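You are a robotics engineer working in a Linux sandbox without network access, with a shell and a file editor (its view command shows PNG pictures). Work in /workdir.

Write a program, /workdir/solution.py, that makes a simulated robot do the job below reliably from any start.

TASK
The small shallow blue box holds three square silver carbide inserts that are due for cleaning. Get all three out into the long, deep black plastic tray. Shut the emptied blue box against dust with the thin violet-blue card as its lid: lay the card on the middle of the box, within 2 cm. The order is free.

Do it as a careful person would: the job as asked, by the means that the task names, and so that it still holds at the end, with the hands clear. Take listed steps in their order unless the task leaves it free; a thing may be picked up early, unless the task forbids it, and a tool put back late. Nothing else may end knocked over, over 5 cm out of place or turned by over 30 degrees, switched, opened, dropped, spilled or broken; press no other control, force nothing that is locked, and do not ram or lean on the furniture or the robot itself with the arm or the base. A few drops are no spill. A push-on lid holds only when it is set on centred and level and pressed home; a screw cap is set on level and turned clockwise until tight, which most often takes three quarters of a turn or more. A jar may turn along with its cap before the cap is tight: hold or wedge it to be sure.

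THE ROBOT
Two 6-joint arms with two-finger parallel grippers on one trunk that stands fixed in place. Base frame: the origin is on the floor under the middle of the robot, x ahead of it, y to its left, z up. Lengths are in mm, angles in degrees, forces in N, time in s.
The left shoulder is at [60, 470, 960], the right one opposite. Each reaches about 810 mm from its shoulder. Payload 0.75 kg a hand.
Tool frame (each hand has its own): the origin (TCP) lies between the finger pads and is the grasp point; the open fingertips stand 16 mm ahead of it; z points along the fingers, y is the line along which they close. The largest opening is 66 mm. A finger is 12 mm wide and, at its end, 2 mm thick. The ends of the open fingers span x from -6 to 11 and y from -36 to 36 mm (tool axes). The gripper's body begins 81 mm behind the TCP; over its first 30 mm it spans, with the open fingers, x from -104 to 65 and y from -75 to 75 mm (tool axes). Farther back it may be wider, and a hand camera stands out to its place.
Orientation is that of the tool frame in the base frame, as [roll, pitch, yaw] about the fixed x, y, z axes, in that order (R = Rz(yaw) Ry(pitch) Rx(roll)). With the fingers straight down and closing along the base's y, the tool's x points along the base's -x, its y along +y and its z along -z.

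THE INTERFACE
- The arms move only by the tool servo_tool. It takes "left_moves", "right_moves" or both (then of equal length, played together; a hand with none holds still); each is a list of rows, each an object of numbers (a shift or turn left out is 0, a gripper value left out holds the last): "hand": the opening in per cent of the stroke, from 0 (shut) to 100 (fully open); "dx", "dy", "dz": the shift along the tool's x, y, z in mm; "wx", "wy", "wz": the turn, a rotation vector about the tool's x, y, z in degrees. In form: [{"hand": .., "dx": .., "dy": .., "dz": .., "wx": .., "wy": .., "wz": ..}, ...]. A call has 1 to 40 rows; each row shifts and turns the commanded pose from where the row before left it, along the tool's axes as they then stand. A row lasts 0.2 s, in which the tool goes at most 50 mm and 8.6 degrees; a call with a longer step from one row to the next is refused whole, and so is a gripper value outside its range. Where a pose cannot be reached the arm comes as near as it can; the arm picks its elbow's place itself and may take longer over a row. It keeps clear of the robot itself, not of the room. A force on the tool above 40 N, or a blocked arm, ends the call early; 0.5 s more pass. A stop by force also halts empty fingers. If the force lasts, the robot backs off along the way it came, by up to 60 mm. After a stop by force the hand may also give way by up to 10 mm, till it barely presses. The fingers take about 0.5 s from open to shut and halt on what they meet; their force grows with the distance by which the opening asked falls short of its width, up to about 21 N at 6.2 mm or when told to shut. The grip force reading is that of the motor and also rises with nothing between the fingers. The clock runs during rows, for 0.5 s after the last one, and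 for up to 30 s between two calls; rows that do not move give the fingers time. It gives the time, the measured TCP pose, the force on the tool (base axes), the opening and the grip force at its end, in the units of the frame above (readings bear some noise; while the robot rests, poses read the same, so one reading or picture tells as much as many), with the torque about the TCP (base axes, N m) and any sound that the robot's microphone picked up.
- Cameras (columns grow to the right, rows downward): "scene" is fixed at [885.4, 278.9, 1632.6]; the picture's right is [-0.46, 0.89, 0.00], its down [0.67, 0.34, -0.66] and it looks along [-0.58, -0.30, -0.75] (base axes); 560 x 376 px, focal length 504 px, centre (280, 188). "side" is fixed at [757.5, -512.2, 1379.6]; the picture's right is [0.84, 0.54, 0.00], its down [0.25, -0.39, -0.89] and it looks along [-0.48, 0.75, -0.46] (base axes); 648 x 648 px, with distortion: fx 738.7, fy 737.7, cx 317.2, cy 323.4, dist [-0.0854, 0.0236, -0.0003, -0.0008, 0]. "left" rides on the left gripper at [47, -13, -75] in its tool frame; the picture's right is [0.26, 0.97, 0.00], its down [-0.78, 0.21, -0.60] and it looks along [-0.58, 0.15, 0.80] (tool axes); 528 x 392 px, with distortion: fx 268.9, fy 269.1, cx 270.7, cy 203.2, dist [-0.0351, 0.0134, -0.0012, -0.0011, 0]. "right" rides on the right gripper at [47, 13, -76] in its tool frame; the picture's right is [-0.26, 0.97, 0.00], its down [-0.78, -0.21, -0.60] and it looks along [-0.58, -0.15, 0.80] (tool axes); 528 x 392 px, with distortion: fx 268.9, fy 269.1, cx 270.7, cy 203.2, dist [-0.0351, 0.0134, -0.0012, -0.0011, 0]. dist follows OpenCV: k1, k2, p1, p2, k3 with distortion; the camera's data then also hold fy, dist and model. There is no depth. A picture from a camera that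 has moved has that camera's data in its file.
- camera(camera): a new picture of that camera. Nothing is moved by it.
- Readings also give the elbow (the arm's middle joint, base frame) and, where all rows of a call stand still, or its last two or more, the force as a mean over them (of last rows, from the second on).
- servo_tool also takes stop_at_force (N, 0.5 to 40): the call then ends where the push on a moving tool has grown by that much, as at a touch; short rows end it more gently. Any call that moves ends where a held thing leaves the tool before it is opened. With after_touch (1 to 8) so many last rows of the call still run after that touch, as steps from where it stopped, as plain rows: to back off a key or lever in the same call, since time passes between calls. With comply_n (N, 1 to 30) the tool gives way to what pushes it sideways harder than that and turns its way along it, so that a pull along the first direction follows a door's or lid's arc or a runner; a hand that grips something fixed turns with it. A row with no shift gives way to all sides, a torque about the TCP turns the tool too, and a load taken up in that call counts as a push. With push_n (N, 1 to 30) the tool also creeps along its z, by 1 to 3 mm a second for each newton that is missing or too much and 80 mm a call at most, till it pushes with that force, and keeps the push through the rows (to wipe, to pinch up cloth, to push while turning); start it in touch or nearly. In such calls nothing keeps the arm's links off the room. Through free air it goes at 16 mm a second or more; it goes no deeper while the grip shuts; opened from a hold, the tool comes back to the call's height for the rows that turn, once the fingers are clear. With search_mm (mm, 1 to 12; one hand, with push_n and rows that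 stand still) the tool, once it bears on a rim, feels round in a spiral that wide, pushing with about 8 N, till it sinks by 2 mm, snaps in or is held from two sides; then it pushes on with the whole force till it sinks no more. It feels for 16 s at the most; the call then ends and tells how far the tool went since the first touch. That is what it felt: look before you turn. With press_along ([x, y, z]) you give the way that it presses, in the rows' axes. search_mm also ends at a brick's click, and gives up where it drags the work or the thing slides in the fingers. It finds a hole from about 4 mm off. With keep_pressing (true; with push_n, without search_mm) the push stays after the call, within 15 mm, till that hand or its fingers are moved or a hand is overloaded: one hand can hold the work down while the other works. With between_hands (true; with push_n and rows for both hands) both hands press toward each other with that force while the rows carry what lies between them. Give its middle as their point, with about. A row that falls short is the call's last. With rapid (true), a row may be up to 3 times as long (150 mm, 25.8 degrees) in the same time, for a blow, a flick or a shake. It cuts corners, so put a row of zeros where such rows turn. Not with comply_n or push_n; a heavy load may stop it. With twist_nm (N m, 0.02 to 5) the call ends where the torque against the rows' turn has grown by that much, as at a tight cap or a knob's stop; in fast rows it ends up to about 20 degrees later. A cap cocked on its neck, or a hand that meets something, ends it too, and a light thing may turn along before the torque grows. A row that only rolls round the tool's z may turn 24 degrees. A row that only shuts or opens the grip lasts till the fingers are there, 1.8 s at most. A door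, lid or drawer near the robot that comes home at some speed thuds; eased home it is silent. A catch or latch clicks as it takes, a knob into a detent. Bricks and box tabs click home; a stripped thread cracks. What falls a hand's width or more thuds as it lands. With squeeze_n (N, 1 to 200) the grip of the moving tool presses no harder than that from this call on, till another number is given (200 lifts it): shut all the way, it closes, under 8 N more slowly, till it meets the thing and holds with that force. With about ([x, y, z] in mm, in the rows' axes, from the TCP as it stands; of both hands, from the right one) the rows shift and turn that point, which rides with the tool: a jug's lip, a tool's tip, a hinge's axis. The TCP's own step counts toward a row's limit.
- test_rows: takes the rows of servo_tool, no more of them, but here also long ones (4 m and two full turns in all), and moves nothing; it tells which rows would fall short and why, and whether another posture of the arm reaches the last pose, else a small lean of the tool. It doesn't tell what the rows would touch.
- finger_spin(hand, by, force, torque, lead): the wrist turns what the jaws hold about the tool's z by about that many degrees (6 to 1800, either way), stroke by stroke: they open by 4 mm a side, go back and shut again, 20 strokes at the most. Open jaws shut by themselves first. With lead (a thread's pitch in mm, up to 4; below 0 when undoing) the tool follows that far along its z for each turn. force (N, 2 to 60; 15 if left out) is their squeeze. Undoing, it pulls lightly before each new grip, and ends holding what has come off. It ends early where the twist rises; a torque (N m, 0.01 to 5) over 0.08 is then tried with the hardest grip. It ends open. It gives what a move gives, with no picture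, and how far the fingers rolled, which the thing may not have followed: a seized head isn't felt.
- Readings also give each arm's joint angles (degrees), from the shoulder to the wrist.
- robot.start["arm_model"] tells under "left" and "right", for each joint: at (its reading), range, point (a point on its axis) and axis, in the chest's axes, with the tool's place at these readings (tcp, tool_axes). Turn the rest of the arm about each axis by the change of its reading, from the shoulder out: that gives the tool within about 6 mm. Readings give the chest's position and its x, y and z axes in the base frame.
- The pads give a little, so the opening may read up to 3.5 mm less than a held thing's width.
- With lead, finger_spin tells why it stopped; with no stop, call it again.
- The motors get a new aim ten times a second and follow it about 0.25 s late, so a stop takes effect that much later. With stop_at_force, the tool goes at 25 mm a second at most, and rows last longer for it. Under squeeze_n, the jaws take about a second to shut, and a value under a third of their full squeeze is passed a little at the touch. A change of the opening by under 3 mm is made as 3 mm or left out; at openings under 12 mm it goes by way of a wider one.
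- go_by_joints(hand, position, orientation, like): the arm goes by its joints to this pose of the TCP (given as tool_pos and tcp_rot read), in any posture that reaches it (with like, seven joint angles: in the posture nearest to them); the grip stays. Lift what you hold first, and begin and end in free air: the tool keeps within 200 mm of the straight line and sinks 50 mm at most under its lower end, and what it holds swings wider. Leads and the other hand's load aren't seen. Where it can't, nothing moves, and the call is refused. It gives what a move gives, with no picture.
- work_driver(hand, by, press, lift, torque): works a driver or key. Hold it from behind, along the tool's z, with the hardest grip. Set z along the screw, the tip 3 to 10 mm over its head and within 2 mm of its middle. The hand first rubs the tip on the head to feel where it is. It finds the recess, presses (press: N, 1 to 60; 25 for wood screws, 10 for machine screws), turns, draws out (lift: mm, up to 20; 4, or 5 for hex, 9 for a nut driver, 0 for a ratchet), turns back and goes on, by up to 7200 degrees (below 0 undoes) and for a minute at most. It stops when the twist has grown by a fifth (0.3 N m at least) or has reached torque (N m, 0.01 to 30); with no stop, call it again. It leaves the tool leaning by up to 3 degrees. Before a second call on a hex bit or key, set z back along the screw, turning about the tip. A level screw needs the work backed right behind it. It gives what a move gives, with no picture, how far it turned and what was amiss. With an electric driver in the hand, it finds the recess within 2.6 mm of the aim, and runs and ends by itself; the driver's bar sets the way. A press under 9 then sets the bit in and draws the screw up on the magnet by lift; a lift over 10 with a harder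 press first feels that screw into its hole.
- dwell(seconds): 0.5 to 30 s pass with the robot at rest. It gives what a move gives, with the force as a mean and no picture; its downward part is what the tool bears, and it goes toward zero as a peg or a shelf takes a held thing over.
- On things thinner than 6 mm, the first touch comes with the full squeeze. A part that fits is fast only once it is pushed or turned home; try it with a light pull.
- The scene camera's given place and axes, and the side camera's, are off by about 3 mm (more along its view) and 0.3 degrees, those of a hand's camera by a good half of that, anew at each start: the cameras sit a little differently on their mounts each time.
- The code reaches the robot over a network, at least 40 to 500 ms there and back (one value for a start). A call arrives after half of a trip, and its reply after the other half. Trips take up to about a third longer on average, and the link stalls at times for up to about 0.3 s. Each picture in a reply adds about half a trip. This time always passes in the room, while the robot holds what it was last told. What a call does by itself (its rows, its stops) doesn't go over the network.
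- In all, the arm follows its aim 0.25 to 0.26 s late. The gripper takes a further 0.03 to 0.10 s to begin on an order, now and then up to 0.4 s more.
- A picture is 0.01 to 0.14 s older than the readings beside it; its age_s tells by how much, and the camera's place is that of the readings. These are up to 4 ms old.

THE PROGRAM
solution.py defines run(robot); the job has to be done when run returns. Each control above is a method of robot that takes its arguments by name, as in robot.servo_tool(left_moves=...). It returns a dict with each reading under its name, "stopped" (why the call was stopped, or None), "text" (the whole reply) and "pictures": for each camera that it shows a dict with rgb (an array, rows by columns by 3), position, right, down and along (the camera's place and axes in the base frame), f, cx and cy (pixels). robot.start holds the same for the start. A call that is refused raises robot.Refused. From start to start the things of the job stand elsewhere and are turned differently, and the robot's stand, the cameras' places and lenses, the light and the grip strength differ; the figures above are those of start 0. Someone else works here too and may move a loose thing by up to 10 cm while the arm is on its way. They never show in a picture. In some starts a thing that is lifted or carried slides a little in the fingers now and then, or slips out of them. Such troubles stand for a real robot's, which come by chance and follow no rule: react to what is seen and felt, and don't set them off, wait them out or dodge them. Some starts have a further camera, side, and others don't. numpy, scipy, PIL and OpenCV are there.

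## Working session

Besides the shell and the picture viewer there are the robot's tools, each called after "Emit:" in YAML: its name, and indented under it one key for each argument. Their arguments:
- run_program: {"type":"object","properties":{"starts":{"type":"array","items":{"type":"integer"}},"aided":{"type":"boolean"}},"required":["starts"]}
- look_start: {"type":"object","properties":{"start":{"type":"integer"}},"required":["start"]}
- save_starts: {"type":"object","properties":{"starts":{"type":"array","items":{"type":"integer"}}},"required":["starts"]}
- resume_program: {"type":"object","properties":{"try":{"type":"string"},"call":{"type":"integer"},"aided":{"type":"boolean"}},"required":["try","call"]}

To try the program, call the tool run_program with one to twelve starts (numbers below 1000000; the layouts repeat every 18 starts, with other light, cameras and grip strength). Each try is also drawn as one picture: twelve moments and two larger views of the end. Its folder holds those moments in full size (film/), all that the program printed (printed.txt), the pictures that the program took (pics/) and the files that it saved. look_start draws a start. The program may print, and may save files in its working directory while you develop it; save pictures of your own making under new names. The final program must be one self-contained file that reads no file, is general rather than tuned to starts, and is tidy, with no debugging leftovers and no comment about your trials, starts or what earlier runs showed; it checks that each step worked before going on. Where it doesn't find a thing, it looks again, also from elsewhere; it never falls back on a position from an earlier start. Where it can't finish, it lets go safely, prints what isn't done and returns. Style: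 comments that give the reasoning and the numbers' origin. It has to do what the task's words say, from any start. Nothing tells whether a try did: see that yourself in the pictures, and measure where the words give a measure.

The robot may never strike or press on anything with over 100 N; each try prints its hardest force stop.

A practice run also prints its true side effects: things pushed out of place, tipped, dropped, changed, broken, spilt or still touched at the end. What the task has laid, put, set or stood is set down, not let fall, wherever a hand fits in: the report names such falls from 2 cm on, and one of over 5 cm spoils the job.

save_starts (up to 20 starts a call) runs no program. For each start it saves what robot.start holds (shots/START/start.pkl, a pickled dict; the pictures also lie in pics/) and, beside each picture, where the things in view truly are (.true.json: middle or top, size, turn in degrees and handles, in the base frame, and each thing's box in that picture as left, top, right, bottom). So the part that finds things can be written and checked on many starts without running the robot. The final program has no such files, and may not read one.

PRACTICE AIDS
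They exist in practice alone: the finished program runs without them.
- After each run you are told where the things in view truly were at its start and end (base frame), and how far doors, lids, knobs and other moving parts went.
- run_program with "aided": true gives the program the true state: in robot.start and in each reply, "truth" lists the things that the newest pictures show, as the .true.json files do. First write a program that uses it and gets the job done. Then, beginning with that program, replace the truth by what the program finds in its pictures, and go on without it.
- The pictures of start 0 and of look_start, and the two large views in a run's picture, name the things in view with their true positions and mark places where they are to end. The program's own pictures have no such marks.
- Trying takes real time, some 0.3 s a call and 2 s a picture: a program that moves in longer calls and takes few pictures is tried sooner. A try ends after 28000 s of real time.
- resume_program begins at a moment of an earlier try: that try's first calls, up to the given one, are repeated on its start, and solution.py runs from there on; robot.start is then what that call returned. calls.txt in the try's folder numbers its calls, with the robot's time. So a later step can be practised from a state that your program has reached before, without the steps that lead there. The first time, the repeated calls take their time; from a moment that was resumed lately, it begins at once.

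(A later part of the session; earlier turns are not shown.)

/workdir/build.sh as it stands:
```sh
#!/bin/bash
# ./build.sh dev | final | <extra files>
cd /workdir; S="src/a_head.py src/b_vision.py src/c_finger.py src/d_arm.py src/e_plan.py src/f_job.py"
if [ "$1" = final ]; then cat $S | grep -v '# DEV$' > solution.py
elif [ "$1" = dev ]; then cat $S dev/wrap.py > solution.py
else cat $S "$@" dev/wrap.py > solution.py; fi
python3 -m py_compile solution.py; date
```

```bash
cd /workdir && cat dev/ts.py dev/state.py dev/show.sh dev/inject.py dev/injcard.py; ./build.sh dev; python3 dev/ts.py runs/014_start16 145 149 153 159
```

```text
exec(open('/workdir/dev/state.py').read())
VERB[0]=True; ims=[]
for i,J,v,L in states(sys.argv[1],list(map(int,sys.argv[2:]))):
    print('--',i,J.things); found=J.inserts_on(v,None,J.box.foot,120); im=draw(v,found,2)
    c=np.clip(255+3*v.contrast(INSERT,None,True),0,255).astype(np.uint8); c=cv2.cvtColor(cv2.resize(c,None,fx=2,fy=2),cv2.COLOR_GRAY2BGR)
    x,y=np.clip(2*v.project(J.box.foot+[50,0,0]),[200,200],[856,584]).astype(int); ims+=[a[y-200:y+200,x-200:x+200] for a in (im,c)]
mont(ims[:8],'/tmp/m.png',4,(400,400))
exec(open('/workdir/dev/replay.py').read())
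import re,os
def states(run,want):
    """yield (i, J, view) for hand pictures whose index is in want, with the last logged box/tray/card/skew"""
    f=run+'/dbg.txt' if os.path.exists(run+'/dbg.txt') else run+'/printed.txt'
    L={}
    for l in open(f).read().split('\n'):
        m=re.match(r'\[(\d+)\]',l)
        if m: L.setdefault(int(m[1]),[]).append(l)
    log=pickle.load(open(run+'/log.pkl','rb'))
    class R:
        start=log[0][2]
        def camera(self,camera): return self.cur
    r=R(); J=Job(r); seen={'left':0,'right':0}
    for i,(n,a,rep) in enumerate(log):
        for l in L.get(i-1,[]):
            m=re.search(r'(fit|tray|survey|at box) (box|tray|card) at \(([^)]*)\), turned (\S+) (\S+)(?: \[(.*)\])?',l)
            if m and (m[1]=='survey' and i<8 or float(m[5].split('/')[-1])>0.55 and m[1]!='survey'):
                k={'box':BOX,'tray':TRAY,'card':CARD}[m[2]]; J.things[k]=Thing(k,eval(m[3]),float(m[4]))
                if m[6] and m[1]=='fit': J.arm.skew=turn([float(x) for x in m[6].split()]); J.arm.levelled=True
        if n in('servo','go_by_joints'):
            for arm in J.arms: arm.read(rep)
        if n=='camera' and a in seen:
            J.arm=J.arms[a=='right']; seen[a]+=1
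            if i in want or seen[a]<4:
                r.cur=rep; v=J.arm.look(J.arm.opening>56 or 18<J.arm.opening<50)
                if i in want: yield i,J,v,L.get(i,[])
#!/bin/bash
# brief view of a run's print-out
for d in "$@"; do echo "=== $d"; f=$d/dbg.txt; [ -f $f ] || f=$d/printed.txt; grep -v -E 'cand |lower z|  fit |hover|scale|lid err|in hand' $f | cut -c1-170; done


# ---- practice only: let held inserts fall at random points of the way
class Inject:
    def __init__(self, robot):
        self._r = robot; self.start = robot.start; self.Refused = robot.Refused
        self.rng = np.random.default_rng(int(abs(robot.start['left_tool_pos'][0]) * 10 + robot.start['pictures']['scene']['rgb'].mean() * 1000) + SEED)
        self.left = None; self.count = 0
    def __getattr__(self, name):
        return getattr(self._r, name)
    def servo_tool(self, **k):
        key = 'left_moves' if 'left_moves' in k else 'right_moves'; rows = k[key]
        if self.left is not None and 'hand' in rows[0]: self.left = None
        if self.left is not None:
            for i, row in enumerate(rows):
                self.left -= np.linalg.norm([row.get(a, 0) for a in ('dx', 'dy', 'dz')])
                if self.left < 0:
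                    rows = [dict(r) for r in rows] + [{'dx': 0.0} for _ in range(max(0, i + 6 - len(rows)))]
                    rows[i]['hand'] = 45.0; rows[i + 3]['hand'] = 0.0
                    k[key] = rows; self.left = None; self.count += 1; dbg('INJECT')
                    break
        r = self._r.servo_tool(**k)
        if k.get('squeeze_n') == SQUEEZE[INSERT] and self.count < 2 and self.rng.random() < 0.8:
            self.left = self.rng.uniform(110, 190)
        return r
SEED = 0
_job = run
def run(robot):
    _job(Inject(robot))


# ---- practice only: let the held card fall on its way, near the box
_carry, _route = Job.carry_card, low_route
COUNT, CUT = [0], [False]
def low_route(arm, start, goal, points, tray):
    route = _route(arm, start, goal, points, tray)
    if route and CUT[0]:
        rng = np.random.default_rng(int(arm.tcp[0] * 100) + SEED)
        share = max(1 - rng.uniform(12, 75) / route[0].distance(goal), 0)
        route[1] = route[0].toward(goal, share, arm.swing(route[0], goal))
        dbg('INJECT', route[1].tip - goal.tip)
    return route
def _carry2(self, goal):
    CUT[0] = self.over_box(goal) and COUNT[0] < 2
    _carry(self, goal)
    if CUT[0]:
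        COUNT[0] += 1
        self.arm.grip(66); self.arm.go(self.arm.pose().shifted(20 * UP)); self.arm.grip(0)
        raise Trouble('injected')
Job.carry_card = _carry2
SEED = 0
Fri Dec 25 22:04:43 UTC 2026
-- 145 {<__main__.Kind object at 0x7f6cf45f5a90>: tray at (559.8, -19.2, 879.1), turned -92.3, <__main__.Kind object at 0x7f6cfa3e7cb0>: box at (449.7, -16.8, 879.1), turned -91.9, <__main__.Kind object at 0x7f6cf45f5f90>: card at (554.4, 174.6, 880.0), turned -91.5}
        scale 0.94
      cand insert at (494.7, -26.6, 879.1), turned 0.0 16 -> [494.9 -26.5 879.1] 0 0.89
        scale 1.07
      cand insert at (367.2, 22.9, 879.1), turned 40.0 9 -> [367.2  22.9 879.1] 40 0.0
-- 149 {<__main__.Kind object at 0x7f6cf45f5a90>: tray at (562.3, -19.9, 879.1), turned -92.3, <__main__.Kind object at 0x7f6cfa3e7cb0>: box at (449.0, -18.2, 879.1), turned -92.0, <__main__.Kind object at 0x7f6cf45f5f90>: card at (554.4, 174.6, 880.0), turned -91.5}
        scale 0.93
      cand insert at (498.5, -24.2, 879.1), turned 0.0 14 -> [498.3 -24.3 879.1] -1 0.92
-- 153 {<__main__.Kind object at 0x7f6cf45f5a90>: tray at (553.8, -20.3, 879.1), turned -91.9, <__main__.Kind object at 0x7f6cfa3e7cb0>: box at (449.0, -18.2, 879.1), turned -92.0, <__main__.Kind object at 0x7f6cf45f5f90>: card at (554.4, 174.6, 880.0), turned -91.5}
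        scale 1.00
      cand insert at (495.5, -27.2, 879.1), turned 0.0 16 -> [495.5 -27.2 879.1] 0 0.0
-- 159 {<__main__.Kind object at 0x7f6cf45f5a90>: tray at (553.8, -20.3, 879.1), turned -91.9, <__main__.Kind object at 0x7f6cfa3e7cb0>: box at (449.0, -18.2, 879.1), turned -92.0, <__main__.Kind object at 0x7f6cf45f5f90>: card at (554.4, 174.6, 880.0), turned -91.5}
        scale 0.93
      cand insert at (496.2, -24.2, 879.1), turned 0.0 16 -> [495.5 -24.  879.1] 0 0.89
        scale 1.00
      cand insert at (366.5, -42.2, 879.1), turned 10.0 11 -> [366.5 -42.2 879.1] 10 0.0
        scale 1.00
      cand insert at (350.8, -44.5, 879.1), turned 10.0 13 -> [350.8 -44.5 879.1] 10 0.0
        scale 1.00
      cand insert at (367.2, 19.3, 879.1), turned 60.0 10 -> [367.2  19.3 879.1] 60 0.0
        scale 1.00
      cand insert at (359.8, 5.8, 879.1), turned 60.0 13 -> [359.8   5.8 879.1] 60 0.0
        scale 1.00
      cand insert at (352.2, -7.7, 879.1), turned 60.0 9 -> [352.2  -7.7 879.1] 60 0.0
        scale 1.00
      cand insert at (344.8, -21.2, 879.1), turned 60.0 10 -> [344.8 -21.2 879.1] 60 0.0
        scale 1.00
      cand insert at (337.2, -34.7, 879.1), turned 60.0 11 -> [337.2 -34.7 879.1] 60 0.0
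```

View /tmp/m.png

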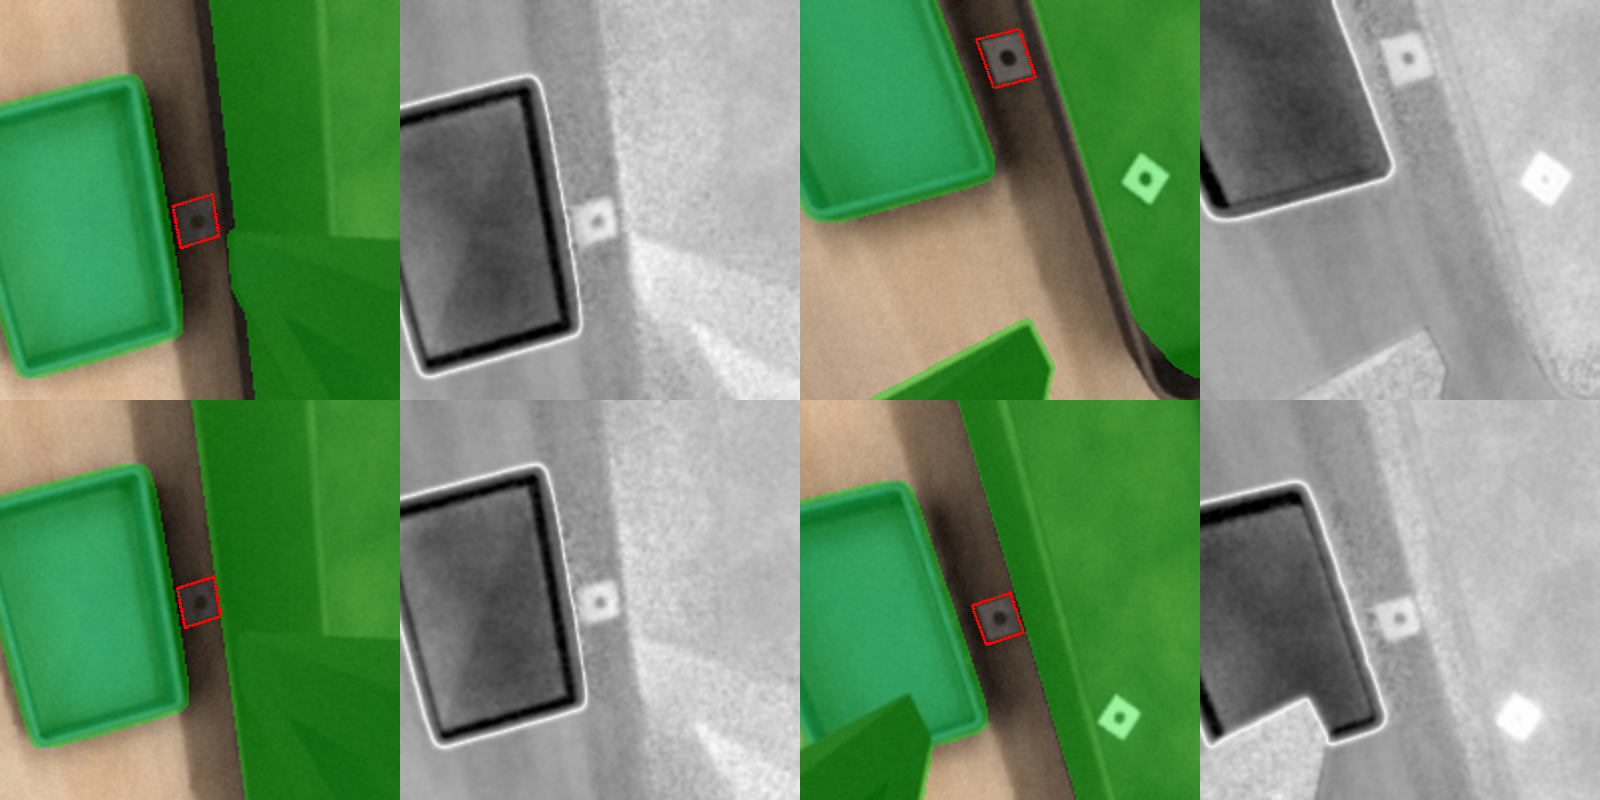

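```bash
cd /workdir && for a in "013_start0 176 178" "013_start16 160 162" "013_start7 168 184 301"; do python3 dev/ts.py runs/$a | grep -v scale | cut -c1-130 | grep -v ' 0.0$' ; done
```

```text
-- 176 {<__main__.Kind object at 0x7f1af51f1a90>: tray at (560.9, 35.3, 880.2), turned -90.0, <__main__.Kind object at 0x7f1afafe3
      cand insert at (499.8, 21.0, 880.2), turned 0.0 17 -> [500.1  21.  880.2] -1 1.0
-- 178 {<__main__.Kind object at 0x7f1af51f1a90>: tray at (560.9, 35.3, 880.2), turned -90.0, <__main__.Kind object at 0x7f1afafe3
      cand insert at (500.5, 21.7, 880.2), turned 0.0 16 -> [500.4  21.5 880.2] -1 0.92
-- 160 {<__main__.Kind object at 0x7f82a99f5a90>: tray at (559.0, -21.3, 878.3), turned -92.3, <__main__.Kind object at 0x7f82a9da
      cand insert at (485.2, -48.7, 878.3), turned 10.0 16 -> [486.1 -48.6 878.3] 27 0.94
-- 162 {<__main__.Kind object at 0x7f82a99f5a90>: tray at (559.0, -21.3, 878.3), turned -92.3, <__main__.Kind object at 0x7f82a9da
      cand insert at (486.8, -47.2, 878.3), turned 30.0 17 -> [486.9 -47.1 878.3] 31 1.0
-- 168 {<__main__.Kind object at 0x7f91491f5a90>: tray at (461.2, -77.5, 878.7), turned -94.9, <__main__.Kind object at 0x7f914efe
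-- 184 {<__main__.Kind object at 0x7f91491f5a90>: tray at (462.0, -75.3, 878.8), turned -95.0, <__main__.Kind object at 0x7f914efe
      cand insert at (392.8, -108.5, 878.8), turned 0.0 19 -> [ 393.5 -108.8  878.8] -6 0.76
      cand insert at (389.8, -90.5, 878.8), turned 80.0 16 -> [389.7 -90.4 878.8] 86 0.74
      cand insert at (382.3, -76.3, 878.8), turned 40.0 17 -> [384.  -77.5 878.8] 38 0.73
-- 301 {<__main__.Kind object at 0x7f91491f5a90>: tray at (468.0, -79.7, 877.9), turned -95.1, <__main__.Kind object at 0x7f914efe
      cand insert at (399.6, -115.3, 874.4), turned 80.0 17 -> [ 399.7 -115.5  874.4] 84 0.88
      cand insert at (402.6, -92.0, 874.4), turned 60.0 16 -> [403.1 -93.  874.4] 63 1.0
```

```bash
cd /workdir && python3 dev/ts.py runs/013_start7 168 184 301 >/dev/null
```

```text
(no output)
```

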